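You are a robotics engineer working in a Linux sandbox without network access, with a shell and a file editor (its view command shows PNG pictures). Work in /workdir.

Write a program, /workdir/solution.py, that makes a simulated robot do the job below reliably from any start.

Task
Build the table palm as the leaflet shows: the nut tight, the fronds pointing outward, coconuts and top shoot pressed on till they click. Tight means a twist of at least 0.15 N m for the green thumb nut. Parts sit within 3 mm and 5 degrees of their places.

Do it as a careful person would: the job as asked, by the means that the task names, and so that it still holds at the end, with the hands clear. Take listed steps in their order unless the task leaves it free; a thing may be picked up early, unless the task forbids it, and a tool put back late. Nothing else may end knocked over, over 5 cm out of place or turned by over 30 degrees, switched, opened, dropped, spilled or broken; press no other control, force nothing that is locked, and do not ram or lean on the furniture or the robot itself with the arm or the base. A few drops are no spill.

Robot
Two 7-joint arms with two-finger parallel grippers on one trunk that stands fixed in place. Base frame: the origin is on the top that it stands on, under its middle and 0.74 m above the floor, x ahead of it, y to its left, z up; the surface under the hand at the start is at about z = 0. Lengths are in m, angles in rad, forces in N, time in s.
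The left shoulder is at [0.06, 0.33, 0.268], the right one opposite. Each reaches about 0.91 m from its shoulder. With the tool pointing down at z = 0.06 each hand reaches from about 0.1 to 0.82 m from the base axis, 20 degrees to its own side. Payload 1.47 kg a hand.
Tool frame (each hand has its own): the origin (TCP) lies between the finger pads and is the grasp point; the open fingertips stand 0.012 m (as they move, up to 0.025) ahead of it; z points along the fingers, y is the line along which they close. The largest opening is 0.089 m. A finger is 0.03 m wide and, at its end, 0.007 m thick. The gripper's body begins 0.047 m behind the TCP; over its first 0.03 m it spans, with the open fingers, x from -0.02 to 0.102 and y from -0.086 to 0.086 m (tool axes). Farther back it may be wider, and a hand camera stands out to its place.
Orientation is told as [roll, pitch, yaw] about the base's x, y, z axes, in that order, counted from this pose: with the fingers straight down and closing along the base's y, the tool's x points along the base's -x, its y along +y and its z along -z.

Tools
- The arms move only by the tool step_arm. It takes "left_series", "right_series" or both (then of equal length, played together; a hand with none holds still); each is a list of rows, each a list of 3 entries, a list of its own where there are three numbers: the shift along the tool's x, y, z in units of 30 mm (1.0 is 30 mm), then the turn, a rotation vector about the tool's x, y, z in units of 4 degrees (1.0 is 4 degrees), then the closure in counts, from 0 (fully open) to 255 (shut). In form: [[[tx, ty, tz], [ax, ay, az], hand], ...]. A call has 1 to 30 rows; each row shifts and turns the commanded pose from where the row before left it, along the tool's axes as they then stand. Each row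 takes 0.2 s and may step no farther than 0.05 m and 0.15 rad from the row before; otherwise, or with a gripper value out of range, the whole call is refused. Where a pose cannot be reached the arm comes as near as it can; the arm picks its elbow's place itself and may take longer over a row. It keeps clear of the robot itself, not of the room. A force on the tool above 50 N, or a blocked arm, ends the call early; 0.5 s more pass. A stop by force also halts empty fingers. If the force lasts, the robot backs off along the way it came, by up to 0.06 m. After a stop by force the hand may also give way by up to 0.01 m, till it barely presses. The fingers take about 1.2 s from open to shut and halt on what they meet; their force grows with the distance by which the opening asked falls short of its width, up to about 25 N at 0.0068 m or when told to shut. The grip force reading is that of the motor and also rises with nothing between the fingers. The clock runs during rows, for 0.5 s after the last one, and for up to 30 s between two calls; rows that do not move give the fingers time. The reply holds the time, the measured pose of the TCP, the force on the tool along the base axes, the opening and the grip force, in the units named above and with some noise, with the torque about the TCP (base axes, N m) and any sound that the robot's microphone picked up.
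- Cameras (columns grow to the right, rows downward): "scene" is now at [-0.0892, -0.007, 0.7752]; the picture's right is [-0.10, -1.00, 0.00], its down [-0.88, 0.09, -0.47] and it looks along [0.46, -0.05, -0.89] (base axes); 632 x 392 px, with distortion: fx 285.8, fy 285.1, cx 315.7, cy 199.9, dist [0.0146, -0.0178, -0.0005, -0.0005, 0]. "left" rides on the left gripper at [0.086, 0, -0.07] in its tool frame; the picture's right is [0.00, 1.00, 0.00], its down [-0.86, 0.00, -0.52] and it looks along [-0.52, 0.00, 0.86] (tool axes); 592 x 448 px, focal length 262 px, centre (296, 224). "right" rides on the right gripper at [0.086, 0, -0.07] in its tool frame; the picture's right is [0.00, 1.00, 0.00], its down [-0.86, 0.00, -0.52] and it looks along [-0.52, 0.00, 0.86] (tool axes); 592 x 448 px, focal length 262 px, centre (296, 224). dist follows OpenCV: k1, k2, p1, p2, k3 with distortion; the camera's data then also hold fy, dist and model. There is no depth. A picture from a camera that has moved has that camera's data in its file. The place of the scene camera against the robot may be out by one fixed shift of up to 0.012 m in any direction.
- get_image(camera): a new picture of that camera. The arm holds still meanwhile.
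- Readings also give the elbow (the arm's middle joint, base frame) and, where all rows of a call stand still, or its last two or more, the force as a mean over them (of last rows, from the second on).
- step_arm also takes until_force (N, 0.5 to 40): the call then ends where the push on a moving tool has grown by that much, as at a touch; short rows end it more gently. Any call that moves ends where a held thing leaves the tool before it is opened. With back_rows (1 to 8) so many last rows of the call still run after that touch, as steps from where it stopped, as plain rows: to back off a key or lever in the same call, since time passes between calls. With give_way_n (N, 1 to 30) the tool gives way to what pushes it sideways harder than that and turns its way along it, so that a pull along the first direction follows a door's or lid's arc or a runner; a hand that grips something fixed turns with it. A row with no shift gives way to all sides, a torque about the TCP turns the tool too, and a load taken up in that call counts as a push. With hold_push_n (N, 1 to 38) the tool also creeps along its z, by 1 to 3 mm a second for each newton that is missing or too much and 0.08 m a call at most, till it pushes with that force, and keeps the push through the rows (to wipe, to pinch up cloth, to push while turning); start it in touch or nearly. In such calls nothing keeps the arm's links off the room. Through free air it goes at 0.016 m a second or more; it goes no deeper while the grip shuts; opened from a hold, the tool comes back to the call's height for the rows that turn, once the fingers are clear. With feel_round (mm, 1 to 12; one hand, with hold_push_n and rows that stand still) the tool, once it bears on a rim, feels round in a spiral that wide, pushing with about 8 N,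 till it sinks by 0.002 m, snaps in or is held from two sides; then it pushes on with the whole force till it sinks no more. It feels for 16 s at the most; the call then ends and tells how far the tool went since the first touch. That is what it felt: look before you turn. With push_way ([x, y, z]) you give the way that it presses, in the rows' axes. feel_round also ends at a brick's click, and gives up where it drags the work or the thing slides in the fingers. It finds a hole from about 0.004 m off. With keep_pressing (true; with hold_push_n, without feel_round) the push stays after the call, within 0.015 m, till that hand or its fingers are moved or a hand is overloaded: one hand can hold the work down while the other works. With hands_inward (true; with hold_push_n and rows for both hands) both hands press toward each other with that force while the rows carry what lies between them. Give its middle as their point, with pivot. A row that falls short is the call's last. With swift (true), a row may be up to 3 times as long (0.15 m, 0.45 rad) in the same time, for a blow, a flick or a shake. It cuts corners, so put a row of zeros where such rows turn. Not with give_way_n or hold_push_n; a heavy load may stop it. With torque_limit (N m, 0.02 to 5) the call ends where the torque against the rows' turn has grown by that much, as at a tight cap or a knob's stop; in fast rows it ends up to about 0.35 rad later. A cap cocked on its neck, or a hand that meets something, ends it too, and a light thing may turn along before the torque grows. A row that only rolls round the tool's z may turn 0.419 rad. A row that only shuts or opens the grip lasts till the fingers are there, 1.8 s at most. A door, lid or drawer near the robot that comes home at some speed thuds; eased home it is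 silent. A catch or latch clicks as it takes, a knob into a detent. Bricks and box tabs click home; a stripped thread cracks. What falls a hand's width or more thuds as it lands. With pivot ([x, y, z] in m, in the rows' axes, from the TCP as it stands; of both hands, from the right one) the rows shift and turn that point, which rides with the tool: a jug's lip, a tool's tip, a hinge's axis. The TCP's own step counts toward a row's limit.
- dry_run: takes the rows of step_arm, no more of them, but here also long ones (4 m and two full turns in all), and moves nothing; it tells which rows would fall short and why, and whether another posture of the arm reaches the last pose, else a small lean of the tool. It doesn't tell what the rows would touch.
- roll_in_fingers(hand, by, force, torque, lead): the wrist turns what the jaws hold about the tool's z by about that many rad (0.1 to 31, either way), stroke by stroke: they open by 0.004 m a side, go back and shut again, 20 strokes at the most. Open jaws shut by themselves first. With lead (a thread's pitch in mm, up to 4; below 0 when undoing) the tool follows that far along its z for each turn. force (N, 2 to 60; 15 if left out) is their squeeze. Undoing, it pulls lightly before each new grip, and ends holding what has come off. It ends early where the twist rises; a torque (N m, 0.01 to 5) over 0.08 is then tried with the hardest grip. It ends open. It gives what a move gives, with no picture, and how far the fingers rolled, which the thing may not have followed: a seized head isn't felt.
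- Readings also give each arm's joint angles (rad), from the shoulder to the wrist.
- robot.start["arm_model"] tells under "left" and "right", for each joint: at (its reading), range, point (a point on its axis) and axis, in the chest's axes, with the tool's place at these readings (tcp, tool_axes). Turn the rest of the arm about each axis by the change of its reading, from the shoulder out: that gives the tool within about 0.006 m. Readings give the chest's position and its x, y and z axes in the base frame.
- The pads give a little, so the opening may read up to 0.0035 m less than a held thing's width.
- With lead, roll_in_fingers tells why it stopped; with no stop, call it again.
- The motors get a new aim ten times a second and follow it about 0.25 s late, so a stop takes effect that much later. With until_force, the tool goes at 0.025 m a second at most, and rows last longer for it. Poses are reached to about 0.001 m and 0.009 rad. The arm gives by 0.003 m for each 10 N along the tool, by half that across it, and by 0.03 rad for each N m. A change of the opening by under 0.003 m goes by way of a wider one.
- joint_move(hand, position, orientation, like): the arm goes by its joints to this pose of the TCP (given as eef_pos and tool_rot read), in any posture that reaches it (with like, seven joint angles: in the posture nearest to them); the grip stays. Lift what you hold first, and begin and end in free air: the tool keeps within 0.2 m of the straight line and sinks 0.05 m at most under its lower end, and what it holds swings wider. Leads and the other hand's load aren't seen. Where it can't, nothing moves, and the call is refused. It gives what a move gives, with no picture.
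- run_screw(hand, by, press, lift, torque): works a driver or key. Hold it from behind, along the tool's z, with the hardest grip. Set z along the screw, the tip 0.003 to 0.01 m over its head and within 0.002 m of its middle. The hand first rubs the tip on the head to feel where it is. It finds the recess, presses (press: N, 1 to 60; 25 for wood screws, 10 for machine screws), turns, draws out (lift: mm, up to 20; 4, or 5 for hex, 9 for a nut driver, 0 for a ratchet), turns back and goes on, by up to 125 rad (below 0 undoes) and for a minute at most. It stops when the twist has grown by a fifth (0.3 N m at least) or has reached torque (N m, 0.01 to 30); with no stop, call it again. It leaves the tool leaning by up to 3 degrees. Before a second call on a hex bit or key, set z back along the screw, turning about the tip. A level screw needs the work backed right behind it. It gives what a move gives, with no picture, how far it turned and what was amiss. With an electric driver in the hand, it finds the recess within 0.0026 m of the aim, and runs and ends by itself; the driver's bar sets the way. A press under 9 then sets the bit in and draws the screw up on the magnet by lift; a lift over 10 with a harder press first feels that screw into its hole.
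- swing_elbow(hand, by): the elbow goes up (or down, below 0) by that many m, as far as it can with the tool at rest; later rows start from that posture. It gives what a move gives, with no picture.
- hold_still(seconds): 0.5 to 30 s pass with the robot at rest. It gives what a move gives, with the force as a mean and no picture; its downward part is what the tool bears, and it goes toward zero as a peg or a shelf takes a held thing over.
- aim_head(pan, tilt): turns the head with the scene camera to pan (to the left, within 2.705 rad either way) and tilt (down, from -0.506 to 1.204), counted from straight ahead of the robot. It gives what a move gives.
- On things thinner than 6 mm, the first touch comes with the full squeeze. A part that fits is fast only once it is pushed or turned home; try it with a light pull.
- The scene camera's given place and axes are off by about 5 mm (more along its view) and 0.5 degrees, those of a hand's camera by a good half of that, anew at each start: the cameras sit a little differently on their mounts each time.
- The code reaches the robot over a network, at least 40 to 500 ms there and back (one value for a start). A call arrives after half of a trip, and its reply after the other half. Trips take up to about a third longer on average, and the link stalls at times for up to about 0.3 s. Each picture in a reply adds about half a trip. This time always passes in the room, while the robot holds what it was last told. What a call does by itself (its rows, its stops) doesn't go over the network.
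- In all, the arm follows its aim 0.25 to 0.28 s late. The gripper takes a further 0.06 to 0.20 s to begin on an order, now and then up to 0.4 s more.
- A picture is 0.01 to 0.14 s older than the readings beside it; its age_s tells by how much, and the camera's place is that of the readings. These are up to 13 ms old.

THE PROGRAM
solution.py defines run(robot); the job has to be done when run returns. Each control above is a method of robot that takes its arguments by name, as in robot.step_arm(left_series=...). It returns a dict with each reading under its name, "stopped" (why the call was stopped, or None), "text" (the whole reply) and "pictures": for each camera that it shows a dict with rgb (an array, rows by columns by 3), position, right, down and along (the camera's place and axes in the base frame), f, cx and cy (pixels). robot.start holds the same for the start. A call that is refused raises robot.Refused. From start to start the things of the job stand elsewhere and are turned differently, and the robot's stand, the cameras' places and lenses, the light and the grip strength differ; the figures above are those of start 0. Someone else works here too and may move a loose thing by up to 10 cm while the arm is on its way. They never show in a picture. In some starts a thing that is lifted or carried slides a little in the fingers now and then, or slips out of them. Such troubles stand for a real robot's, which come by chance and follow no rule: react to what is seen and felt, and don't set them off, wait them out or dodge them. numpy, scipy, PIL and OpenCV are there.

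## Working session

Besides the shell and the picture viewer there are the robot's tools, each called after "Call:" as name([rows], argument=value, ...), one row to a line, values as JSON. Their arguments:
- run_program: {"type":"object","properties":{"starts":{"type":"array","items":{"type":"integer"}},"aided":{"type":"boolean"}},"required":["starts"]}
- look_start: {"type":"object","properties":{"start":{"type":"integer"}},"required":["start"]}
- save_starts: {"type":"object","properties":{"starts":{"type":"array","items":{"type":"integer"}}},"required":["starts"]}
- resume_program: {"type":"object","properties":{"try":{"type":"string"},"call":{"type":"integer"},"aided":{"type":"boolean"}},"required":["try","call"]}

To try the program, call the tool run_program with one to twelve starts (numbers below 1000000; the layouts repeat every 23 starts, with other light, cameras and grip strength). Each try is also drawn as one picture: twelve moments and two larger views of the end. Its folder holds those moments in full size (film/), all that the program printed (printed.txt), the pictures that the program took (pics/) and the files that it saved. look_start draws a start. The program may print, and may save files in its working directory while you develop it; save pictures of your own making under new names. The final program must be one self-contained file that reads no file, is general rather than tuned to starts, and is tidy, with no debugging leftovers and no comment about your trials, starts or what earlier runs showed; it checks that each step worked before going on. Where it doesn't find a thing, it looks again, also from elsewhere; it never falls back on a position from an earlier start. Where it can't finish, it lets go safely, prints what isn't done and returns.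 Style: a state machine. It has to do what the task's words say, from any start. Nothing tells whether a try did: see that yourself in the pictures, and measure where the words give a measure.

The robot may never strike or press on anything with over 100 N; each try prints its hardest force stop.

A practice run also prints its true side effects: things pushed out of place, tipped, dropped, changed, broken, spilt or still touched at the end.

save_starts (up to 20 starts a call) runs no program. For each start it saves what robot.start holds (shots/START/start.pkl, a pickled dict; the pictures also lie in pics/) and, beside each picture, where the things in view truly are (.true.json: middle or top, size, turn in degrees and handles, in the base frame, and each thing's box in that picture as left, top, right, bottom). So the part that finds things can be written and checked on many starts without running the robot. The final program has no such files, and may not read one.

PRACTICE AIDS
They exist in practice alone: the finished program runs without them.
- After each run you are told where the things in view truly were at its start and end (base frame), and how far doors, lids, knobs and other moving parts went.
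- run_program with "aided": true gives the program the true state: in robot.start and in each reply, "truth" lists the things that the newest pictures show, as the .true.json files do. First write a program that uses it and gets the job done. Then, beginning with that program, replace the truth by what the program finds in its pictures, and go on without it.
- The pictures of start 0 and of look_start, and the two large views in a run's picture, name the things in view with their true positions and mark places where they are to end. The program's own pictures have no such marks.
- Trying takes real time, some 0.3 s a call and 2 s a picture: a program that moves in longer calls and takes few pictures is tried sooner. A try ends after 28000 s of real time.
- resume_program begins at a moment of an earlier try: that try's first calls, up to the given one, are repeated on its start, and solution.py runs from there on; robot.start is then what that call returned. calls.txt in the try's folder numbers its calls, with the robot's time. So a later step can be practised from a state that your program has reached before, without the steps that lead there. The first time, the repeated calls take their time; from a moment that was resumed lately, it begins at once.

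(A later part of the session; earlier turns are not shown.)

```bash
cd /workdir/dev; cat src/i_find.py; cat rec.py
```

```text
# ---------------------------------------------------------------- finding the parts

LIKELY, SURE = 0.25, 0.58
LYING = np.array([0.004, 0.004, 0.0012, 0.012, 0.012, 0.15])
ON_TABLE = np.array([0.003, 0.003, 1e-6, 1e-6, 1e-6, 0.1])
PROPPED = np.array([0.005, 0.005, 0.004, 0.2, 0.2, 0.15])


def leeway(shape):
    return PROPPED if shape is FROND else LYING


def merit(shape, pose, views):
    """How well the better of these pictures bear a pose out; the others may have something in the way."""
    maps = [evidence(shape, pose, view.coarse(pose[:3, 3]), 4) for view in views]
    scores = sorted((scores[3:6, 3:6].max() - 0.7 * np.quantile(scores, 0.3) for scores in maps), reverse=True)
    return float(np.mean(scores[:max(2, (2 * len(scores) + 2) // 3)]))


def best_shift(shape, pose, view, radius):
    """The pose shifted level, by up to about `radius`, to where a picture bears it out best; and how well."""
    middle = carry(pose, shape.middle)
    view = view.coarse(middle)
    reach = int(np.clip(radius * view.focal / norm(view.eye - middle), 3, 40))
    scores = evidence(shape, pose, view, reach, 60)
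    offset = np.array(np.unravel_index(scores.argmax(), scores.shape)[::-1]) - reach
    return scores.max(), shift(*view.on_level(view.project(middle) + offset, middle[2]) - middle) @ pose


def search(shape, place, views, radius, rests=slice(None), level=0.0):
    """The merit and pose of the best fit that lies within `radius` of a place. The first picture guides the search."""
    guesses, ground = [], shift(*place[:2], level)
    for lies in shape.lies[rests]:
        guesses += sorted((best_shift(shape, ground @ lie, views[0], radius) for lie in lies), key=first)[-2:]
    least = max(0.28, 0.8 * max(map(first, guesses), default=0))
    coarse = [view.coarse(ground[:3, 3]) for view in views]
    poses = [refine(shape, pose, coarse, leeway(shape), (3, 2, 1.5))
             for score, pose in sorted(guesses, key=first)[-5:] if score > least]
    return max([(merit(shape, pose, views), pose) for pose in poses], key=first, default=(-np.inf, None))


def sighted_near(part, views):
    """The merit and pose of a part near where it is thought to be, on the table or not.

    Jagged edges can hold a fit fast in the wrong place, so it is also tried from a little aside."""
    shape, coarse = part.shape, [view.coarse(part.middle) for view in views]
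    pose = refine(shape, part.pose, views, PROPPED)
    score, pose = max(search(shape, part.middle, views, 0.015), (merit(shape, pose, views) - 0.05, pose), key=first)
    for _ in range(3):
        fits = [refine(shape, shift(*way) @ pose, coarse, PROPPED, (4, 3, 2, 1.5))
                for way in 5 * MM * np.r_[np.eye(3), -np.eye(3)]]
        best = max(((merit(shape, fit, views), fit) for fit in fits), key=first)
        if best[0] < score + 0.04:
            break
        score, pose = best
    return score, pose


def likely_places(shape, scans):
    """Places where the scans saw something low of the shape's colour, the clearest first."""
    seen = np.zeros(MAP_CELLS, np.float32)
    for scan in scans:
        low = (scan.points[:, 2] > scan.level + 0.007) & (scan.points[:, 2] < 0.06)
        own = np.zeros(MAP_CELLS, np.float32)
        np.maximum.at(own, cells(scan.points[low]), shape.likeness(hue(scan.colours[low])))
        seen += own
    width = 0.009 if shape in (FROND, BASE) else max(0.4 * shape.radius, 0.006)
    seen = np.sqrt(seen)
    if shape is BASE:
        distance = np.hypot(*np.mgrid[-18:19, -18:19]) * CELL
        rim, inside = np.abs(distance - 0.062) < 0.006, distance < 0.046
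        seen = cv2.filter2D(seen, -1, rim / rim.sum() - inside / inside.sum())
    seen = cv2.GaussianBlur(seen, (0, 0), 1 if shape is BASE else width / CELL)
    peaks = np.argwhere((seen == widened(seen, 2 * width)) & (seen > 0.16))
    return [MAP_CORNER + (peak + 0.5) * CELL for peak in sorted(peaks, key=lambda peak: -seen[tuple(peak)])]


def clearest_views(views, place, radius, relief, count=5):
    """The pictures that show all of a place, near and with nothing in the way."""
    target = np.r_[place[:2], 0.015]
    views = [view for view in views if view.local(target)[2] > 0.05
             and view.shows(view.project(circle(radius, 0.015, 8, place))).all()]
    if not views:
        return []
    eyes = np.array([view.eye for view in views])
    costs = norm(eyes - target) + 0.1 * angle_between(eyes - target, (0, 0, 1))
    costs += 1.0 * ~relief.open_sight(eyes, target + (0, 0, 0.02), radius)
    chosen = []
    while len(chosen) < count and costs.min() < 1.0:
        best = costs.argmin()
        chosen.append(views[best])
        costs += 0.1 * (norm(eyes - eyes[best]) < 0.1)
        costs[best] = np.inf
    return chosen


def overlap(one, other):
    """Whether two parts would take up the same room."""
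    if norm(one.middle[:2] - other.middle[:2]) > one.shape.radius + other.shape.radius:
        return False
    masks = one.footprint, other.footprint
    return (masks[0] & masks[1]).sum() > 0.4 * min(mask.sum() for mask in masks)


def hemmed_in(part, relief):
    """How much of the table round a part is covered: what looks like a part on or in another thing is none."""
    own = np.uint8(part.footprint)
    round_it = widened(own, 0.02) > widened(own, 0.008)
    return np.mean(np.maximum(relief.heights, relief.columns)[round_it] > 0.009)


def find_parts(scans, wanted, known, relief):
    """Parts in these scans besides the known ones: as many of each shape as `wanted`, and two runners-up."""
    views, fits, found = [view for scan in scans for view in scan.views], [], []
    for rests in (slice(1), slice(1, None)):
        for shape in wanted:
            for place in likely_places(shape, scans)[:12 if shape is BASE else 200]:
                sure = [part for part in found if part.score > SURE]
                if sum(part.shape is shape for part in sure) == wanted[shape] and rests.start:
                    break
                if any(norm(part.middle[:2] - place) < part.shape.radius and part.footprint[cells(place)]
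                       for part in known + sure):
                    continue
                clearest = clearest_views(views, place, min(shape.radius, 0.065), relief)
                radius = {BASE: 0.012, FROND: 0.026}.get(shape, 0.01 + 0.55 * shape.radius)
                score, pose = search(shape, place, clearest, radius, rests) if clearest else (0, None)
                if score > LIKELY:
                    fits.append(Part(shape, grounded(shape, pose), score=score))
                    fits[-1].score -= 0.3 * max(hemmed_in(fits[-1], relief) - 0.15, 0)
                    found = best_of(fits, wanted, known)
    find_parts.fits = fits  #D
    return found + best_of(fits, dict.fromkeys(wanted, 2), known + found)


def grounded(shape, pose):
    """The pose, set on the table if it is nearly there."""
    lowest = carry(pose, shape.corners)[:, 2].min()
    return shift(z=-lowest) @ pose if lowest < 2 * MM else pose


def best_of(fits, wanted, known):
    """The best fits that leave each other room, no more of a shape than wanted."""
    chosen = []
    for part in sorted(fits, key=lambda fit: -fit.score):
        lacking = wanted.get(part.shape, 0) - sum(other.shape is part.shape for other in chosen)
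        if lacking > 0 and not any(overlap(part, other) for other in known + chosen):
            chosen.append(part)
    return chosen


def settled(shape, pose, views):
    """The pose as the full pictures give it. A part that lies as it would on the bare table is laid exactly so."""
    pose = refine(shape, pose, views, np.maximum(leeway(shape), [0, 0, 0.003, 0.05, 0.05, 0]), (3, 2, 1.5))
    if (shape is not FROND and abs(pose[2, 2]) > np.cos(6 * DEG)
            and abs(carry(pose, shape.corners)[:, 2].min()) < 3.5 * MM):
        lie = shape.resting(UPRIGHT if pose[2, 2] > 0 else UPSIDE_DOWN)
        pose = shift(*carry(pose, shape.middle)[:2]) @ turn(z=heading(pose[:, 0]) - heading(lie[:, 0])) @ lie
        pose = refine(shape, pose, views, ON_TABLE, (2, 1.5))
    return pose

# ---------------------------------------------------------------- development only
import pickle, os, time, traceback
np.set_printoptions(precision=4, suppress=True, linewidth=170)
LOGF = None
def log(*a):
    global LOGF
    if LOGF is None: LOGF = open('log.txt', 'w')
    print(*a, file=LOGF, flush=True)
def extra(r):
    return [l for l in r.get('text', '').split('\n') if l and not l.startswith(('time', 'left_', 'right_', 'chest', 'head', 'left joints allow', 'right joints allow'))]
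class Recorder:
    def __init__(s, robot):
        s._r = robot; s.start = robot.start; s.Refused = robot.Refused; s._f = open('rec.pkl', 'wb'); s.n = 0; s.npic = 0
        pickle.dump(('start', {}, robot.start), s._f)
    def __getattr__(s, name):
        if name.startswith('_'): raise AttributeError(name)
        def call(**k):
            r = getattr(s._r, name)(**k); s.n += 1
            q = dict(r); q.pop('truth', None)
            if q.get('pictures'):
                q['pictures'] = {c: dict(p, rgb=cv2.imencode('.png', p['rgb'])[1]) for c, p in q['pictures'].items()}
            pickle.dump((name, k, q), s._f); s._f.flush()
            if name == 'get_image':
                s.npic += 1; r['pictures'][k['camera']]['tag'] = s.n
            elif name != 'dry_run':
                hs = [h for h in ('left', 'right') if h + '_series' in k or k.get('hand') == h] or ['left', 'right']
                o = {a: b for a, b in k.items() if 'series' not in a and a != 'push_way'}
                log('  #%d %.1f %s' % (s.n, r['time'], name), o or '', *['%s n%d %s F%s M%s g%.4f/%.0f' % (h[0], len(k.get(h + '_series', [])), r[h + '_eef_pos'], r[h + '_ft_force'], r[h + '_moment'], r[h + '_finger_gap'], r[h + '_gripper_force']) for h in hs], (r['stopped'] or '')[:70], [x[:230] for x in extra(r) if not x.startswith('stopped in')] or '')
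            return r
        return call
def read_rec(d):
    out = []
    with open(d + '/rec.pkl', 'rb') as f:
        while True:
            try: out.append(pickle.load(f))
            except Exception: return out
def unpack(r, n=None):
    r = dict(r)
    if r.get('pictures'): r['pictures'] = {c: dict(p, tag=n, rgb=cv2.imdecode(p['rgb'], 1) if p['rgb'].ndim < 3 else p['rgb']) for c, p in r['pictures'].items()}
    return r
class EndOfRecord(BaseException): pass
class Replay:
    class Refused(Exception): pass
    def __init__(s, d):
        s._c = read_rec(d); s.start = s._c[0][2]; s.n = 0
    def __getattr__(s, name):
        if name.startswith('_'): raise AttributeError(name)
        def call(**k):
            s.n += 1
            if s.n >= len(s._c) or s._c[s.n][0] != name: raise EndOfRecord((s.n, name))
            return unpack(s._c[s.n][2], s.n)
        return call
def load_views(d):
    """all views of a recorded run, by call number, and the arms"""
    rb = Replay(d); arms = {h: Arm(rb, h) for h in ('left', 'right')}; V = {}
    for n, (name, k, r) in enumerate(rb._c):
        if 'left_eef_pos' in r:
            for a in arms.values(): a.readings = r
        if name == 'get_image':
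            c = k['camera']
            if c in arms:
                V[n] = View(unpack(r, n)['pictures'][c], arms[c]); V[n].readings = arms[c].readings
    return arms, V

import copyreg, sys, types
if __name__ not in sys.modules or sys.modules[__name__].__dict__ is not globals():
    class _M(types.ModuleType):
        def __getattr__(s, n):
            if n in _G: return _G[n]
            raise AttributeError(n)
    _G = globals(); _MOD = _M(__name__)
else: _MOD = sys.modules[__name__]
DEV_LIMIT = 99
DEV_IMS = []
def _shape(name): return [k for k in KIT if k.name == name][0]
copyreg.pickle(Shape, lambda s: (_shape, (s.name,)))
def _view(d):
    v = object.__new__(View); v.__dict__.update(d); v.rgb = cv2.imdecode(v.rgb, 1); v.liked = (None, None); return v
def _pack(v):
    if 'png' not in v.__dict__: v.png = cv2.imencode('.png', v.rgb)[1]
    return _view, ({**{k: v.__dict__[k] for k in ('arm', 'gap', 'size', 'focal', 'centre', 'told', 'tool')}, 'rgb': v.png},)
copyreg.pickle(View, _pack)
def _grip(name, i): return GRIPS[_shape(name)][i]
copyreg.pickle(Grip, lambda g: (_grip, [(s.name, i) for s in GRIPS for i, x in enumerate(GRIPS[s]) if x is g][0]))
class _P(pickle.Pickler):
    def persistent_id(s, o):
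        if isinstance(o, Recorder): return 'robot'
        if isinstance(o, Arm): return o.side
DEV_LOCKS = []
def dev_lock():
    import fcntl
    f = open('/tmp/palm_lock%d' % (os.getpid() % 2), 'w'); fcntl.flock(f, fcntl.LOCK_EX); DEV_LOCKS.append(f)
def dev_state(job, state):
    import ctypes, gc
    if DEV_LOCKS: gc.collect()
    ctypes.CDLL('libc.so.6').malloc_trim(0)
    while DEV_LOCKS: DEV_LOCKS.pop().close()
    sys.modules[__name__] = _MOD
    if state.__name__ in DEV_CK:
        with open('ck%d.pkl' % job.robot.n, 'wb') as f:
            _P(f).dump((state.__name__, {**job.__dict__, **({'views': []} if state.__name__ != 'take' else {})}, [{k: v for k, v in a.__dict__.items() if k != 'readings'} for a in job.arms]))
DEV_CK = ('choose', 'proceed', 'screw', 'enter', 'lift')
def dev_trouble(job, e):
    log('!! TROUBLE', repr(e))
    if not isinstance(e, (Setback, job.robot.Refused)):
        log(traceback.format_exc()); job.bugs = getattr(job, 'bugs', 0) + 1
        if job.bugs > 1: job.fruitless = 99
def dev_name(q, shape):
    return '%s:%s %.1f %s%d/%d' % (q.kind, q.arm.side[0], q.cost, 'abcdef'[GRIPS[shape].index(q.hold.grip)], *q.hold.family[2:4]) + (' > ' + dev_name(q.then, shape) if q.then else '')
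def dev_step(job):
    q = job.step
    log('step', dev_name(q, job.part.shape), 'open %.0f' % (q.hold.opening * 1000), 'at', (q.pose[:3, 3] * 1000).round(), 'tool', (np.array(tool_angles(q.tool)) / DEG).round(), 'out', q.way_out)
def dev_target_old(job, view):
    s = job.part.shape; T = job.table
    target = T.those('built', {COCONUT: COLLAR, FROND: CROWN, SHOOT: NUT}.get(s, BASE))[0]
    v = view.without(job.part.solids); seen = refine(target.shape, target.pose, [v], ON_TABLE)
    log('target %.2f' % merit(target.shape, target.pose, [v]), (difference(seen, target.pose) * np.repeat([1000, 1 / DEG], 3)).round(1))
def dev_load(job, path):
    class U(pickle.Unpickler):
        def persistent_load(s, k): return job.robot if k == 'robot' else job.arms[k == 'right']
        def find_class(s, m, n): return globals()[n] if n in globals() and not m.startswith(('numpy', 'builtins', 'collections')) else super().find_class(m, n)
    name, d, arms = U(open(path, 'rb')).load()
    for a, x in zip(job.arms, arms): a.__dict__.update(x)
    d.pop('arms'); job.__dict__.update(d); job.table.arms = job.arms; return getattr(job, name)
def dev_restore(job):
    if job.robot.start['time'] > 1:
        path = open('/workdir/dev/resume.txt').read().split()[0]; job.robot.n = int(path.split('ck')[-1][:-4])
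        return dev_load(job, path)
def dev_crop(view, part, txt, size=240):
    p = part.shape.outline(view, part.pose, 2.5)[0]; u = view.project(carry(part.pose, np.vstack([p, part.shape.seen_spots(view, part.pose)])))
    w = np.clip(view.project(carry(part.pose, part.shape.corners)), 0, view.size); ctr = (w.min(0) + w.max(0)) / 2; r = np.ptp(w, axis=0).max() * .6 + 8; k = size / 2 / r
    M = np.array([[k, 0, size / 2 - k * ctr[0]], [0, k, size / 2 - k * ctr[1]]]); im = cv2.warpAffine((255 * (view.rgb[..., ::-1] / 255.) ** .7).astype(np.uint8), M, (size, size), flags=cv2.INTER_CUBIC)
    for q in np.clip(u @ M[:, :2].T + M[:, 2], -1e4, 1e4): cv2.circle(im, (int(q[0] * 16), int(q[1] * 16)), 8, (0, 0, 255), -1, cv2.LINE_AA, 4)
    cv2.putText(im, txt, (3, 12), 0, .42, (0, 255, 255), 1); return im
def dev_show(txt, views, part):
    os.makedirs('show', exist_ok=True)
    for i, v in enumerate(views):
        n = v.arm.robot.n; cv2.imwrite('show/%04d_%03d.png' % (n, len(DEV_IMS)), dev_crop(v, part, '%d %s' % (n, txt))); DEV_IMS.append(0)
```

```bash
cd /workdir/dev; cat src/h_table.py; cat src/g_terrain.py
```

```text
@dataclass(eq=False)
class Part:
    """Its state is "loose", "held", "built" or, if it has turned out to be something else, "stranger"."""
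    shape: Shape
    pose: np.ndarray
    state: str = "loose"
    score: float = 0.0
    confirmed: bool = False
    failures: list = field(default_factory=list)

    @property
    def middle(self):
        return carry(self.pose, self.shape.middle)

    @property
    def solids(self):
        return [carry(self.pose, solid) for solid in self.shape.solids]

    @property
    def footprint(self):
        mask = np.zeros(MAP_CELLS, np.uint8)
        for solid in self.solids:
            mark_footprint(mask, solid)
        return mask > 0


TRUNK_PLATE = grid((-0.12, 0.076), (-0.03, 0.03), (0.075, 0.115))
LINK_RADIUS = 0.045
# What a hand keeps off, as ends and radius: for the left arm, from its own shoulder's foot or from the parked arm's.
OWN_FOOT = [((0, 0, 0), (0, 0, 0.163), 0.085), ((0, 0, 0), (0, 0, 0.3), 0.072)]
PARKED_ARM = [((0, 0, 0), (0, 0, 0.6), 0.081), ((0.062, 0.03, 0.273), (0.055, 0.031, 0.382), 0.071)]
MAST = [((-0.06, 0, 0.1), (-0.11, 0, 0.8), 0.025)]


def bulk(arm, load):
    """Points all over the hand and what it holds, in the tool's frame."""
    return np.vstack(hand_points(round(arm.gap, 2)) + (() if load is None else (load,)))


class Table:
    """All that is known of the things on the table, and how the arms get about among them."""

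    def __init__(self, arms):
        self.arms, self.parts = arms, []
        self.clutter = np.zeros(MAP_CELLS, np.float32)
        self.top = np.zeros(MAP_CELLS, bool)
        self.feet = np.zeros(MAP_CELLS, np.float32)
        for arm in arms:
            self.feet[footprint(circle(0.064, 0, centre=arm.shoulder))] = 0.015
            self.feet[footprint(circle(0.05, 0, centre=arm.shoulder))] = 0.33
        self.feet[footprint(circle(0.052, 0))] = 0.075
        self.feet[footprint(grid((-0.1, 0.02), (-0.02, 0.02), (0,)))] = 0.8
        self.columns = np.maximum(self.feet, footprint(TRUNK_PLATE) * np.float32(TRUNK_PLATE[:, 2].max()))

    def other(self, arm):
        return self.arms[arm is self.arms[0]]

    def those(self, state, shape=None):
        return [part for part in self.parts if part.state == state and shape in (None, part.shape)]

    def lacking(self):
        """How many parts of each shape are not known to be anywhere."""
        known = [part.shape for part in self.parts if part.state != "stranger"]
        return {shape: count - known.count(shape) for shape, count in KIT.items() if known.count(shape) < count}

    def map_clutter(self, scans):
        """Maps what the scans show besides the known parts and the robot."""
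        layers = np.array([scan.heights_apart_from(self.parts, [other for other in scans if other is not scan])
                           for scan in scans])
        seen = np.isfinite(layers).any(0) & (widened(self.columns, 0.016) == 0)
        highest, usual = np.zeros((2,) + MAP_CELLS, np.float32)
        highest[seen], usual[seen] = np.nanmax(layers[:, seen], 0), np.nanmedian(layers[:, seen], 0)
        hidden = widened(np.uint8(sum((part.footprint for part in self.parts), np.zeros(MAP_CELLS)) > 0), 0.012) > 0
        self.clutter = np.maximum(tall_things(highest, ~seen), low_things(usual, ~seen, hidden)) * ~hidden
        if self.parts:
            self.top |= footprint(np.array([part.middle for part in self.parts]), 0.04)

    def admit(self, part):
        """Adds a part that may so far have been mapped as clutter."""
        self.parts.append(part)
        self.clutter[(widened(np.uint8(part.footprint), 0.012) > 0) & (self.clutter < 0.061)] = 0

    def forget_strangers(self):
        """Turns them into clutter, among which a part may yet be found."""
        for part in self.those("stranger"):
            self.clutter = np.maximum(self.clutter, part.footprint * np.float32(np.vstack(part.solids)[:, 2].max()))
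            self.parts.remove(part)

    def relief(self, *left_out):
        tops = [(solid[:, 2].max(), solid) for part in self.parts if part not in left_out and part.state != "held"
                for solid in part.solids]
        heights = np.zeros(MAP_CELLS, np.float32)
        for top, corners in sorted(tops, key=first):
            mark_footprint(heights, corners, top)
        return Relief(np.maximum(heights, self.clutter), self.columns)

    def elbow_room(self, arm, poses, links, gap):
        """How far the hand and the links stay off the rest of the robot, the other arm parked."""
        hand, room = carry(poses, hand_outline(round(gap, 2))), np.full(len(poses), 0.1)
        for capsules, foot in ((OWN_FOOT, arm.shoulder), (PARKED_ARM, self.other(arm).shoulder), (MAST, np.zeros(3))):
            for points, girth in [(hand, 0)] + [(links, LINK_RADIUS)] * (capsules is not OWN_FOOT):
                local = (points - foot * (1, 1, 0)) * (1, arm.outward, 1)
                near = norm(local[..., :2]).min(1) < 0.25
                for start, end, radius in capsules if near.any() else ():
                    room[near] = np.minimum(room[near], distance_to_segment(local[near], start, end).min(1) - radius - girth)
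        return room

    def judge(self, arm, poses, gap, relief):
        """A cost for each tool pose: infinite where it is out of reach or touches something."""
        costs = np.full(len(poses), np.inf)
        clear = np.nonzero(relief.hand_clearance(poses, gap) > 0.5 * MM)[0]
        if len(clear):
            joints, room = arm.postures(poses[clear])
            clear, joints, room = clear[room > 0.03], joints[room > 0.03], room[room > 0.03]
        if len(clear):
            links = arm.links(joints)
            crowding = -self.elbow_room(arm, poses[clear], links, gap)
            strain = 4 * np.maximum(0.45 - room, 0) + 120 * np.maximum(crowding + 0.02, 0)
            strain += 0.1 * np.abs(joints[:, 6]) + 0.3 * np.maximum(np.abs(joints[:, 4]) - 0.8, 0)
            costs[clear] = np.where((crowding < 0) & (relief.arm_clearance(links) > 0), strain, np.inf)
        return costs

    def lifted(self, arm, poses, points, relief, level):
        """The poses raised to pass over everything (`level`: with no dip or slope), and how well the arm can take them."""
        line = poses[:, 2, 3].copy()
        needed = line - relief.clearance(carry(poses, points), 0.016) + 0.016
        for _ in range(3):
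            needed = ndimage.maximum_filter1d(needed, 3)
            floor = np.maximum(needed, min(line[0], line[-1]) if level else line)
            poses[:, 2, 3] = np.minimum(np.maximum.accumulate(floor), np.maximum.accumulate(floor[::-1])[::-1])
            joints, room = arm.postures(poses)
            links = arm.links(joints)
            lacking = np.maximum(-relief.arm_clearance(links), 0)
            if lacking.max() < 2 * MM and poses[:, 2, 3].max() < 0.55:
                return poses, min(room.min(), 10 * self.elbow_room(arm, poses, links, arm.gap).min())
            needed = np.where(lacking > 0, poses[:, 2, 3] + lacking + 5 * MM, needed)
        return poses, -np.inf

    def route(self, arm, goal, relief, load=None):
        """Poses that lead up, over everything and straight down to goal, or None."""
        points = bulk(arm, load)
        start, end = arm.polar(arm.aim, arm.joints[6]), arm.polar(goal, arm.postures(goal[None])[0][0, 6])
        detours = [[np.r_[radius, station[1:4], lean * station[4:]] for station in (start, end)]
                   for radius, lean in ((0.42, 0), (0.3, 1), (0.3, 0), (0.55, 1), (0.23, 1), (0.23, 0))]
        awkward = []
        for detour in [[]] + detours:
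            poses = np.array([arm.aim] + arm.sweep([start, *detour, end]))
            poses, ease = self.lifted(arm, poses, points, relief, load is not None)
            path = [arm.aim]
            for pose in [*poses, goal] if np.isfinite(ease) else ():
                if norm(difference(pose, path[-1])) > 1e-4:
                    path += straight(path[-1], pose, 0.045 if load is None else 0.035, 0.14)
            path = path[1:] or path
            if ease > 0 and arm.reaches(path):
                return path
            if -np.inf < ease <= 0:
                awkward.append((-ease, path))
        return next((path for _, path in sorted(awkward, key=first)[:3] if arm.reaches(path)), None)

    def perch(self, arm, pose):
        """The place high up, between the shoulder and a pose, where the arm can safely move by its joints."""
        _, bearing, _, twist, _, _ = arm.polar(pose)
        bearing = arm.outward * np.clip(arm.outward * bearing, -60 * DEG * self.other(arm).parked, 100 * DEG)
        return arm.from_polar(0.42, bearing, HIGH, np.clip(twist, -2.7, 2.7))

    def edge_toward(self, arm, goal, relief, load):
        """A straight way that touches nothing and brings the hand nearer to goal or more upright, or None."""
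        points, gain = bulk(arm, load), goal[2, 3] - arm.aim[2, 3]
        righting = np.cross(UP, arm.aim[:3, 2])
        changes = [np.r_[way, share * righting] for way in grid((-0.07, 0, 0.07), (-0.07, 0, 0.07), (0, gain / 3, gain))
                   for share in (0, 0.5, 1)[:1 + 2 * (norm(righting) > 0.1)] if share or norm(way) > 0.02]
        for change in sorted(changes, key=lambda change: norm(arm.aim[:3, 3] + change[:3] - goal[:3, 3])):
            passed = np.array(straight(arm.aim, nudged(arm.aim, change), 0.01, 0.03))
            path, plumb = straight(arm.aim, passed[-1]), not np.delete(change, 2).any()
            if (plumb or relief.clearance(carry(passed, points), CELL).min() > 0) and arm.reaches(path):
                return path
        return None

    def rise(self, arm, load=None):
        """Brings the hand up to its perch, or near it."""
        for _ in range(6):
            perch, relief = self.perch(arm, arm.aim), self.relief()
            if arm.aim[2, 3] > HIGH - 0.03 and norm(arm.aim[:3, 3] - perch[:3, 3]) < 0.2:
                return
            path = self.route(arm, perch, relief, load) or self.edge_toward(arm, perch, relief, load)
            if path is None:
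                break
            arm.play(path)
        raise Setback("the hand can't rise")

    def park(self, arm):
        if not arm.parked:
            self.rise(arm)
            arm.swing_to(arm.parking)

    def way_to(self, arm, goal, relief, load=None, bearable_drift=-1):
        """A route to goal, for which an arm that is parked, has wandered far or finds none first swings round."""
        path = None if arm.parked or arm.drift > 1.0 else self.route(arm, goal, relief, load)
        if path is None and (arm.parked or arm.drift > bearable_drift):
            self.rise(arm, load)
            arm.swing_to(self.perch(arm, goal))
            path = self.route(arm, goal, relief, load)
        return path

    def vantage_points(self, arm, target, radius, distance, tilts, relief):
        """Tool poses from which the arm's camera sees a thing, and their costs."""
        sight = (LENS @ arm.mount)[:3] @ np.array([[0, 0], [-0.22, 0], [0.975, 0], [0, 1]])
        options = list(itertools.product(np.arange(0, 360, 24) * DEG, np.array(tilts) * DEG,
                                         np.array([1, 1.25, 1.6, 2.1]) * distance))
        poses = np.array([tool_pose(target, yaw, tilt) @ shift(*-(sight @ (far, 1))) for yaw, tilt, far in options])
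        costs = self.judge(arm, poses, arm.gap, relief) + [2.5 * (far / distance - 1) for _, _, far in options]
        eyes = carry(poses, LENS[:3, 3])
        costs[~relief.open_sight(eyes, target, radius) | (relief.hand_clearance(poses, arm.gap) < 0.015)] = np.inf
        return poses, costs

    def views_of(self, arm, target, radius, distance, apart, tilts=(-25, -5, 20, 42)):
        """Yields pictures of a place, each from another side."""
        relief = self.relief()
        poses, costs = self.vantage_points(arm, target, radius, distance, tilts, relief)
        sights = carry(poses, LENS[:3, 3]) - target
        twists = np.array([arm.polar(pose)[3] for pose in poses])
        while np.isfinite(costs).any():
            best = np.argmin(costs + 0.35 * np.abs(twists - arm.polar(arm.aim, arm.joints[6])[3]))
            path = self.way_to(arm, poses[best], relief, bearable_drift=0.5)
            costs[best] = np.inf
            if path is not None:
                arm.play(path, settle=2)
                costs += 6 * np.maximum(1 - angle_between(sights, sights[best]) / apart, 0)
                yield arm.look()

    def overviews_of(self, arm, target):
        return self.views_of(arm, target, 0.03, 0.3, 45 * DEG, (10, 25, 45))

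    def scans_of(self, arm, place):
        """Yields scans of the table round a place, each from another side."""
        for view in self.overviews_of(arm, np.r_[place[:2], 0.02]):
            station, views = arm.aim, [view]
            inward = turn(z=heading(arm.shoulder - station[:3, 3]))
            for step in ((0, 0.05, 0), (0.05, 0, 0)):
                paths = (self.route(arm, shift(*carry(inward, step) * sign) @ station, self.relief()) for sign in (1, -1))
                path = next(filter(None, paths), None)
                if path:
                    arm.play(path, settle=2)
                    views.append(arm.look())
            if len(views) == 3:
                yield Scan(views)


SURVEYS = [[(0.28, -50, 10), (0.28, 10, 10), (0.28, 70, 10), (0.54, 45, 22), (0.54, 3, 22), (0.54, -38, 22)],
           [(0.25, -25, 0), (0.25, 40, 0), (0.25, 105, 0), (0.58, 75, 32), (0.58, 25, 32), (0.58, -18, 32)],
           [(0.4, -45, 20), (0.4, 25, 20), (0.4, 95, 20), (0.66, 55, 42), (0.66, 12, 42), (0.66, -30, 42)]]
SURVEY_HEIGHT = 0.38


def survey(arms, stations):
    """Both hands pass over the table, side by side, and take three pictures at each station (radius, bearing, tilt)."""
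    trios = []
    for arm in arms:
        arm.closure = 255
    mirrored = [station for _, ring in itertools.groupby(stations, lambda station: station[0])
                for station in list(ring)[::-1]]
    for pair in zip(stations, mirrored):
        views = {arm: [] for arm in arms}
        for offset in ((0, 0), (0, 0.06), (0.06, 0)):
            paths = {}
            for arm, (radius, bearing, tilt) in zip(arms, pair):
                bearing = arm.outward * bearing * DEG
                station = arm.from_polar(radius, bearing, SURVEY_HEIGHT, tilt=tilt * DEG)
                paths[arm] = arm.arc(shift(*turn(z=bearing)[:2, :2] @ offset) @ station)
            play_together(paths, settle=2)
            for arm in arms:
                views[arm].append(arm.look())
        trios += [trio for trio in views.values() if norm(trio[0].eye - trio[2].eye) > 0.04]
    return trios


# ---------------------------------------------------------------- what stands on the table

CELL = 4 * MM
MAP_CORNER = np.array([-0.4, -1.15])
MAP_CELLS = (400, 575)


def cells(points):
    index = np.floor((points[..., :2] - MAP_CORNER) / CELL).astype(int)
    return np.clip(index[..., 0], 0, MAP_CELLS[0] - 1), np.clip(index[..., 1], 0, MAP_CELLS[1] - 1)


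def mark_footprint(mask, points, value=1):
    outline = cv2.convexHull((((points[:, :2] - MAP_CORNER) / CELL - 0.5)[:, ::-1] * 16).astype(np.int32))
    return cv2.fillConvexPoly(mask, outline, float(value), shift=4)


def footprint(points, margin=0.0):
    """The map's cells under a convex solid."""
    return widened(mark_footprint(np.zeros(MAP_CELLS, np.uint8), points), margin) > 0


def widened(heights, margin):
    size = 2 * int(round(margin / CELL)) + 1
    return cv2.dilate(heights, cv2.getStructuringElement(cv2.MORPH_ELLIPSE, (size, size)))


class Scan:
    """What three pictures, taken side by side, show of the things' surfaces."""

    def __init__(self, views):
        self.views, self.view = views, views[0]
        self.points = surface_points(views)
        columns, rows = np.rint(self.view.project(self.points)).astype(int).T
        self.colours = self.view.colour[rows, columns]
        self.level = np.median(np.r_[0, self.points[np.abs(self.points[:, 2]) < 0.008, 2]])
        self.heights = np.full(self.view.rgb.shape[:2], -1, np.float32)
        self.heights[rows, columns] = self.points[:, 2]

    def verdict(self, points):
        """+1 for points that this scan sees too, -1 for points that it sees through."""
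        pixels = np.rint(self.view.project(points))
        near = sample(cv2.dilate(self.heights, np.ones((7, 7))) + 1, pixels) - 1
        here = sample(self.heights + 1, pixels) - 1
        tolerance = 0.008 + 0.1 * points[:, 2]
        return 1 * (np.abs(near - points[:, 2]) < tolerance) - 1 * ((here > -0.5) & (near < points[:, 2] - tolerance))

    def heights_apart_from(self, parts, others):
        """The height over each cell (NaN: not seen), without the parts and without what the other scans see through."""
        masks = np.zeros((2,) + self.heights.shape, np.uint8)
        for part in parts:
            for corners in part.solids:
                if self.view.local(corners)[:, 2].min() > 0.02:
                    self.view.paint(masks[int(corners[:, 2].max() > 0.07)], corners, 1)
        low, tall = (sample(widened(mask, 9 * CELL), self.view.project(self.points)) > 0 for mask in masks)
        points = self.points[(self.points[:, 2] > -0.015) & ~tall & ~(low & (self.points[:, 2] < 0.08))]
        raised = points[:, 2] > 0.012
        if raised.any():
            raised[raised] = sum(other.verdict(points[raised]) for other in others) < 0
        points = points[~raised]
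        heights = np.full(MAP_CELLS, -1, np.float32)
        np.maximum.at(heights, cells(points), np.maximum(points[:, 2] - self.level, 0))
        heights = np.minimum(heights, ndimage.rank_filter(heights, -3, 3))
        return np.where(heights < 0, np.nan, heights)


def tall_things(heights, unseen):
    """Things that stand high, their gaps filled. They may slope down on any side where no ground was seen."""
    tall = np.where(heights > 0.06, heights, 0)
    patches, _ = ndimage.label(widened(np.uint8(tall > 0), 5 * CELL))
    sizes = np.bincount(patches[tall > 0], minlength=patches.max() + 1)
    tall[sizes[patches] < 14] = 0
    slope = np.where(sizes[patches] > 150, tall, 0)
    distance, nearest = ndimage.distance_transform_edt(tall == 0, return_indices=True)
    nearby = np.minimum(tall[tuple(nearest)] + 1.7 * CELL * np.float32(distance), tall.max())
    for patch in np.nonzero(sizes > 150)[0]:
        outline = footprint(MAP_CORNER + (np.argwhere((patches == patch) & (tall > 0)) + 0.5) * CELL)
        tall = np.where(outline & (tall == 0), nearby, tall)
    for _ in range(20):
        slope = np.maximum(slope, widened(slope, 2 * CELL) - 3.5 * CELL)
    ground = ndimage.uniform_filter(np.float32(~unseen & (heights < 0.011)), 5) > 0.4
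    return np.where(unseen & (widened(np.uint8(ground), 5 * CELL) == 0), np.maximum(slope, tall), tall)


def low_things(heights, unseen, hidden):
    """Things that lie low. The scans show them too wide, so they are trimmed, except toward what is hidden."""
    heights = np.where(unseen, -widened(-widened(heights, 4 * CELL), 4 * CELL), heights)
    heights = np.where(hidden, 0.06, cv2.medianBlur(np.minimum(heights, 0.06), 5))
    heights = -widened(-heights, 2 * CELL)
    patches, _ = ndimage.label((heights > 0.009) & ~hidden)
    return heights * (patches > 0) * (np.bincount(patches.ravel())[patches] > 25)


class Relief:
    """Heights over the table, for keeping clear of things."""

    def __init__(self, heights, columns):
        self.heights, self.columns, self.cache = heights, columns, {}

    def clearance(self, points, margin, with_columns=True):
        """How far the lowest of each set of points stays above whatever lies within `margin` of it."""
        key = margin, with_columns
        if key not in self.cache:
            self.cache[key] = widened(np.maximum(self.heights, self.columns * with_columns), margin)
        return (points[..., 2] - self.cache[key][cells(points)]).min(-1)

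    def hand_clearance(self, poses, gap):
        fingers, body = hand_points(round(gap, 3))
        return np.minimum(self.clearance(carry(poses, fingers), CELL),
                          self.clearance(carry(poses, body), 2 * CELL) - 0.005)

    def arm_clearance(self, links):
        return self.clearance(links, 0.056, with_columns=False) - 0.056

    def open_sight(self, eyes, target, radius):
        """Whether nothing stands between each eye and a thing of this radius."""
        way = eyes - target
        steps = np.arange(radius + 0.012, 0.3, CELL)[:, None, None]
        points = target + np.minimum(steps, norm(way)[:, None]) * unit(way)
        return self.clearance(points.swapaxes(0, 1), 2 * CELL) > 0


def skin(solids, spacing):
    """Points on and in convex solids, at most about `spacing` apart."""
    points = []
    for solid in solids:
        for corners in solid[ConvexHull(solid).simplices]:
            count = int(np.ceil(norm(corners - np.roll(corners, 1, 0)).max() / spacing))
            shares = np.array([(a, b, count - a - b) for a in range(count + 1) for b in range(count + 1 - a)]) / count
            points.append(shares @ corners)
    points = np.vstack(solids + points)
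    return points[np.unique(np.rint(points / spacing), axis=0, return_index=True)[1]]


@lru_cache(maxsize=None)
def hand_outline(gap):
    return np.vstack(hand_solids(gap) + [skin(hand_solids(gap), 0.035)])


@lru_cache(maxsize=None)
def hand_points(gap):
    solids = hand_solids(gap)
    return (np.vstack([solids[0], solids[2], skin([solids[0], solids[2]], 0.006)]),
            skin([solids[1], solids[3], *solids[4:]], 0.016))
```

```bash
cd /workdir/dev; sed -n 1,330p src/m_job.py
```

```text
# ---------------------------------------------------------------- the job

PATIENCE = 24
HOVER = 30 * MM
PECKS = sorted(((2.0 * MM * (x + y % 2 / 2), 1.5 * MM * y) for x in range(-2, 3) for y in range(-2, 3)),
               key=lambda peck: np.hypot(peck[0], 1.3 * peck[1]))[:19]
RACK_WEIGHT = 0.5


def wobbling(tool, pivot, sway):
    """Poses in which a tool rises by a tab's length while it rocks about a pivot."""
    return [shift(z=0.5 * MM * row) @ pivot @ turn(sway * np.sin(row * 36 * DEG), sway * np.sin(row * 72 * DEG))
            @ inverse(pivot) @ tool for row in range(1, 31)]


class Job:
    """The state machine: each state is a method that gives the next one."""

    def __init__(self, robot):
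        self.robot = robot
        self.arms = [Arm(robot, side) for side in ("left", "right")]
        self.table = Table(self.arms)
        self.leads, self.clues, self.surveys = [], [], 0
        self.part, self.seats, self.views, self.step = None, [], [], None
        self.arm = self.hold = None
        self.most_built = self.fruitless = 0
        self.tight = self.inspected = False
        self.palm, self.troubles = "unsure", []

    def run(self):
        state = self.wake
        state = dev_restore(self) or state  #D
        while state:
            try:
                dev_state(self, state)  #D
                state = state()
            except Exception as trouble:
                dev_trouble(self, trouble)  #D
                self.troubles.append(f"{state.__name__}: {trouble}")
                self.fruitless += 1
                state = self.recover if self.fruitless < PATIENCE + 6 else None
        self.report()

    def report(self):
        undone = {shape.name: count - len(self.table.those("built", shape)) for shape, count in KIT.items()}
        undone = [f"{count} {name} not built in" for name, count in undone.items() if count]
        undone += ["nut not tight"] * (not self.tight)
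        print(f"Not done: {', '.join(undone)}. Troubles: {self.troubles[-3:]}" if undone else "The palm is built.")

    # ---- getting about

    def use(self, arm):
        """Makes this arm the working one and parks the other."""
        self.table.park(self.table.other(arm))
        self.arm = arm

    def travel(self, arm, goal):
        load = self.hold.load(self.part.shape) if self.hold and arm is self.arm else None
        path = self.table.way_to(arm, goal, self.table.relief(), load)
        if path is None:
            raise Setback("no way there")
        if spoilt(arm.play(path, settle=2)):
            raise Setback("stopped on the way")

    def nearest_arm(self, place):
        return min(self.arms, key=lambda arm: abs(norm(place[:2] - arm.shoulder[:2]) - 0.42) - 0.1 * (arm is self.arm))

    def pictures(self, target, radius, count, arm=None, apart=60 * DEG):
        """Close pictures of a thing from different sides, by the other arm if this one can't take them."""
        arm, views = arm or self.nearest_arm(target), []
        for hand in (arm, self.table.other(arm)):
            if len(views) < count:
                self.use(hand)
                looks = self.table.views_of(hand, target, radius, 0.11 + 0.6 * radius, apart)
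                views += itertools.islice(looks, count - len(views))
        return views

    # ---- finding things

    def wake(self):
        """Raises both hands and learns how their cameras sit."""
        before = {arm: View(self.robot.start["pictures"][arm.side], arm) for arm in self.arms}
        play_together({arm: straight(arm.aim, frame([*arm.aim[:2, 3], SURVEY_HEIGHT], arm.aim[:3, :3]))
                       for arm in self.arms}, 2)
        for arm in self.arms:
            calibrate(arm, [before[arm], arm.look()])
        return self.survey

    def survey(self):
        """Scans the whole table for the parts that are lacking."""
        for arm in self.arms if self.surveys else ():
            self.table.park(arm)
        trios, unmapped = survey(self.arms, SURVEYS[self.surveys % len(SURVEYS)]), not self.table.parts
        self.surveys, self.fruitless = self.surveys + 1, self.fruitless + 2 * (not unmapped)
        self.table.forget_strangers()
        play_together({arm: arm.arc(arm.parking) for arm in self.arms})
        dev_lock()  #D
        scans = [Scan(trio) for trio in trios]
        if unmapped:
            self.table.map_clutter(scans)
        self.leads += find_parts(scans, self.table.lacking(), self.table.parts, self.table.relief())
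        self.follow_leads()
        if unmapped:
            self.table.map_clutter(scans)
        return self.choose

    def follow_leads(self):
        for part in best_of(self.leads, self.table.lacking(), self.table.parts):
            log("found", part.shape.name, round(part.score, 2), (part.middle * 1000).round(), "tilt %.0f" % (angle_between(part.pose[:3, 2], UP) / DEG))  #D
            self.leads.remove(part)
            self.table.admit(part)

    def seek(self):
        """Scans the table round the place where a part was last known to be."""
        place, lacking, scans, finds = self.clues.pop(), self.table.lacking(), [], []
        self.use(self.nearest_arm(place))
        for scan in itertools.islice(self.table.scans_of(self.arm, place), 3):
            scans.append(scan)
            finds = find_parts(scans, lacking, self.table.parts, self.table.relief())
            if sum(part.score > SURE for part in finds) >= sum(lacking.values()):
                break
        self.leads += finds
        return self.choose

    def miss(self, part, place):
        """A part is not where it should be: either it has moved, or it never was one."""
        if part.confirmed or part.score > SURE:
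            self.table.parts.remove(part)
            self.clues.append(place)
        else:
            part.state = "stranger"

    def locate_palm(self):
        """Measures where the palm stands and how its highest disc is turned."""
        top = keystone(self.table)
        target = carry(top.pose, (0, 0, ROD_TOP - 0.04)) if top.shape is BASE else top.middle
        views = self.pictures(target, 0.05, 4 if top.shape is BASE else 3, self.arm, 100 * DEG)
        if not views:
            raise Setback("no view of the palm")
        upright = shift(*top.pose[:2, 3], top.pose[2, 3] * (top.shape is not BASE)) @ turn(z=heading(top.pose[:, 0]))
        pose = disc_sighting(top.shape, upright, views)
        dev_show("palm", views, Part(top.shape, pose)); log("palm %.2f" % merit(top.shape, pose, views), (difference(pose, top.pose) * np.repeat([1000, 1 / DEG], 3)).round(1))  #D
        if merit(top.shape, pose, views) < PRESENT:
            return self.seek_palm
        move_palm(self.table, pose, 1.5 * MM)
        top.state, self.palm = "built", "measured"
        return self.choose

    def seek_palm(self):
        """Looks from well above for a palm that is not where it stood."""
        top = keystone(self.table)
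        self.use(self.nearest_arm(top.middle))
        self.table.rise(self.arm)
        views = list(itertools.islice(self.table.overviews_of(self.arm, np.r_[top.pose[:2, 3], ROD_TOP]), 3))
        if not views:
            raise Setback("no view of the palm")
        score, pose = max((search(top.shape, top.middle + way, views, 0.04, slice(1), top.pose[2, 3])
                           for way in grid((-0.07, 0, 0.07), (-0.07, 0, 0.07), (0,))), key=first)
        log("sought palm %.2f" % score, None if pose is None else (difference(pose, top.pose) * 1000).round(1))  #D
        self.palm = "unsure"
        if score > LIKELY:
            move_palm(self.table, shift(*(pose - top.pose)[:2, 3]) @ top.pose)
        else:
            self.miss(top, top.middle)
        return self.choose

    # ---- deciding

    def choose(self):
        """Picks the part that is next, or one that has to be moved out of the way first."""
        shape, self.step = shape_due(self.table), None
        built = len(self.table.those("built"))
        self.fruitless = 0 if built > self.most_built else self.fruitless + 1
        self.most_built = max(built, self.most_built)
        if built > DEV_LIMIT: return self.finish  #D
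        if self.fruitless > PATIENCE or (shape is None and self.inspected):
            return self.finish
        if self.palm in ("unsure", "lost") and BASE not in self.table.lacking():
            return self.locate_palm if self.palm == "unsure" else self.seek_palm
        if shape in (SHOOT, None) and not self.inspected:
            return self.inspect
        if self.clues:
            return self.seek
        self.follow_leads()
        loose = self.table.those("loose", shape)
        if not loose:
            return self.survey
        if shape is BASE:
            return self.locate_palm
        seats = free_seats(self.table, shape)
        if shape is FROND:
            covered = [covered_by(self.table, shape, seat) for seat in seats]
        else:
            covered = [covered_by(self.table, shape, seats[0]) if shape in (COLLAR, CROWN) else set()] * len(seats)
        options = []
        for part in loose:
            harmless = [seat for seat, parts in zip(seats, covered) if parts <= {part}]
            step = harmless and Planner(self.table, part, harmless).first_step()
            if step:
                options.append((step.cost + 0.5 * (step.arm is not self.arm) - self.urgency(part, step), part, harmless, step))
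        if options:
            _, self.part, self.seats, self.step = min(options, key=first)
        else:
            self.part, self.seats = self.stumbling_block(loose, seats, set().union(*covered))
        return self.locate

    def urgency(self, part, step):
        """Parts that lie near the palm or need several holds go first, while there is most room."""
        distance = norm(part.middle[:2] - self.table.those("built", BASE)[0].middle[:2])
        return 6 * max(1 - distance / 0.25, 0) + 5 * (step.length - 2)

    def stumbling_block(self, loose, seats, covered):
        """With no plan for any part that is due: the part to turn to instead, and its seats (none: move it away)."""
        for part in loose:
            if not part.confirmed:
                return part, seats
        neighbours = [other for other in self.table.those("loose") for part in loose
                      if 0 < norm(other.middle - part.middle) < other.shape.radius + part.shape.radius + 0.05]
        for part in [*covered, *neighbours]:
            if Planner(self.table, part).first_step():
                return part, []
        return loose[self.fruitless % len(loose)], seats

    # ---- taking a part

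    def locate(self):
        part = self.part
        self.views = self.pictures(part.middle, part.shape.radius, 2, self.step and self.step.arm)
        score, pose = sighted_near(part, self.views) if self.views else (0, None)
        log("locate %.2f survey %.2f" % (score, part.score))  #D
        dev_show("locate %.2f" % score, self.views, Part(part.shape, part.pose if pose is None else pose))  #D
        if score < (LIKELY if part.confirmed or part.score > SURE else 0.32):
            self.miss(part, part.middle)
            return self.choose
        part.pose, part.score, part.confirmed = settled(part.shape, pose, self.views), score, True
        return self.plan

    def plan(self):
        self.step = Planner(self.table, self.part, self.seats).first_step()
        if self.step is None:
            raise Setback(f"no way to take the {self.part.shape.name}")
        return self.take

    def take(self):
        part, step, arm = self.part, self.step, self.step.arm
        dev_step(self)  #D
        righting = inverse(part.pose) @ step.pose
        self.use(arm)
        arm.set_gap(step.hold.opening)
        self.travel(arm, shift(*step.way_out) @ step.tool)
        if norm(step.way_out) > 1.3 * STAND_OFF:
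            arm.glide(shift(*STAND_OFF * unit(step.way_out)) @ step.tool, 0.01, settle=2, until_force=5)
        view = arm.look()
        log("hover %.2f" % merit(part.shape, part.pose, [view])); before = part.pose  #D
        if merit(part.shape, part.pose, [view]) < max(PRESENT, 0 if part.failures else 0.48 * part.score):
            dev_show("gone", [view], part)  #D
            arm.glide(shift(*step.way_out) @ step.tool)
            raise Setback(f"the {part.shape.name} is not as it was seen")
        part.pose = settled(part.shape, part.pose, self.views + [view, view])
        dev_show("hover", [view], part); log("  refit", (difference(part.pose, before) * np.repeat([1000, 1 / DEG], 3)).round(1))  #D
        step.pose = part.pose @ righting
        self.grasp(step)
        part.state, self.hold = "held", step.hold
        watch_hold(part.shape, self.hold, arm.look())
        return self.lift

    def lift(self):
        """Draws the part up. If its rack comes along, sets that back and works the part out with a wobble."""
        arm, step, gripped = self.arm, self.step, self.arm.aim
        for sway in (0, 2.5 * DEG, 4 * DEG):
            path = wobbling(gripped, step.pose @ shift(z=6 * MM), sway) if sway else [gripped]
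            reply = arm.play(path + straight(path[-1], shift(*step.way_out) @ gripped, 0.01))
            if spoilt(reply) or not self.hold.agrees_with(arm.gap):
                raise Setback("the part did not come up")
            if self.part.shape not in PLUGGED or arm.load() < RACK_WEIGHT:
                self.look_at_hold()
                return self.proceed
            arm.glide(gripped, 4 * MM, until_force=4)
        self.let_go("loose", step.pose)
        raise Setback("the part sticks in its rack")

    def grasp(self, step):
        """Closes in on the part and grips it; draws back if that fails."""
        arm, hold = step.arm, step.hold
        if arm.close_in(step.tool):
            arm.set_gap(SHUT)
            arm.play([arm.aim], settle=0)
            log("gap %.1f of %.1f" % (arm.gap * 1000, hold.width * 1000), (difference(arm.pose, step.tool) * 1000).round(1))  #D
            if hold.agrees_with(arm.gap):
                offset = carry(inverse(arm.pose) @ step.pose, hold.centre) - carry(inverse(hold.pose), hold.centre)
                hold.pose = hold.pose @ shift(*-offset * (1, 0, 1))
                return
            dev_show("bad grip", [arm.look()], Part(self.part.shape, step.pose))  #D
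            arm.set_gap(hold.opening)
        arm.glide(shift(*step.way_out) @ step.tool, 0.01)
        raise Setback("the grip failed")

    def proceed(self):
        """Decides where the held part goes next."""
        self.step = None
        if self.fruitless > PATIENCE + 2:
            return self.lower
        self.use(self.arm)
        if self.hold.failures < 2 and not self.hold.astray and self.fruitless <= PATIENCE and self.palm != "lost":
            self.step = Planner(self.table, self.part, self.seats).next_step(self.arm, self.hold)
        self.step = self.step or Planner(self.table, self.part).put_down(self.arm, self.hold)
        if self.step is None:
            return self.lower
        dev_step(self)  #D
        return {"mount": self.bring, "put down": self.put_down, "hand over": self.hand_over}[self.step.kind]

    def look_at_hold(self):
        if not self.hold.agrees_with(self.arm.gap):
            raise Setback("the part has left the fingers")
        view = self.arm.look()
        watch_hold(self.part.shape, self.hold, view)
        self.part.pose = self.arm.pose @ inverse(self.hold.pose)
        if self.hold.astray:
            raise Setback("the part has swung in the fingers")
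        return view

    def let_go(self, state, pose):
        """Opens the fingers and draws them up, off the part."""
        arm, width = self.arm, max(self.arm.gap, self.hold.width)
        arm.set_gap(min(width + NARROW, OPEN))
        self.part.state, self.part.pose, self.hold, self.inspected = state, pose, None, False
        arm.move_by(0.012 * way_up(arm.aim), 4 * MM, settle=0)
        arm.move_by(0.028 * way_up(arm.aim), settle=2)
```

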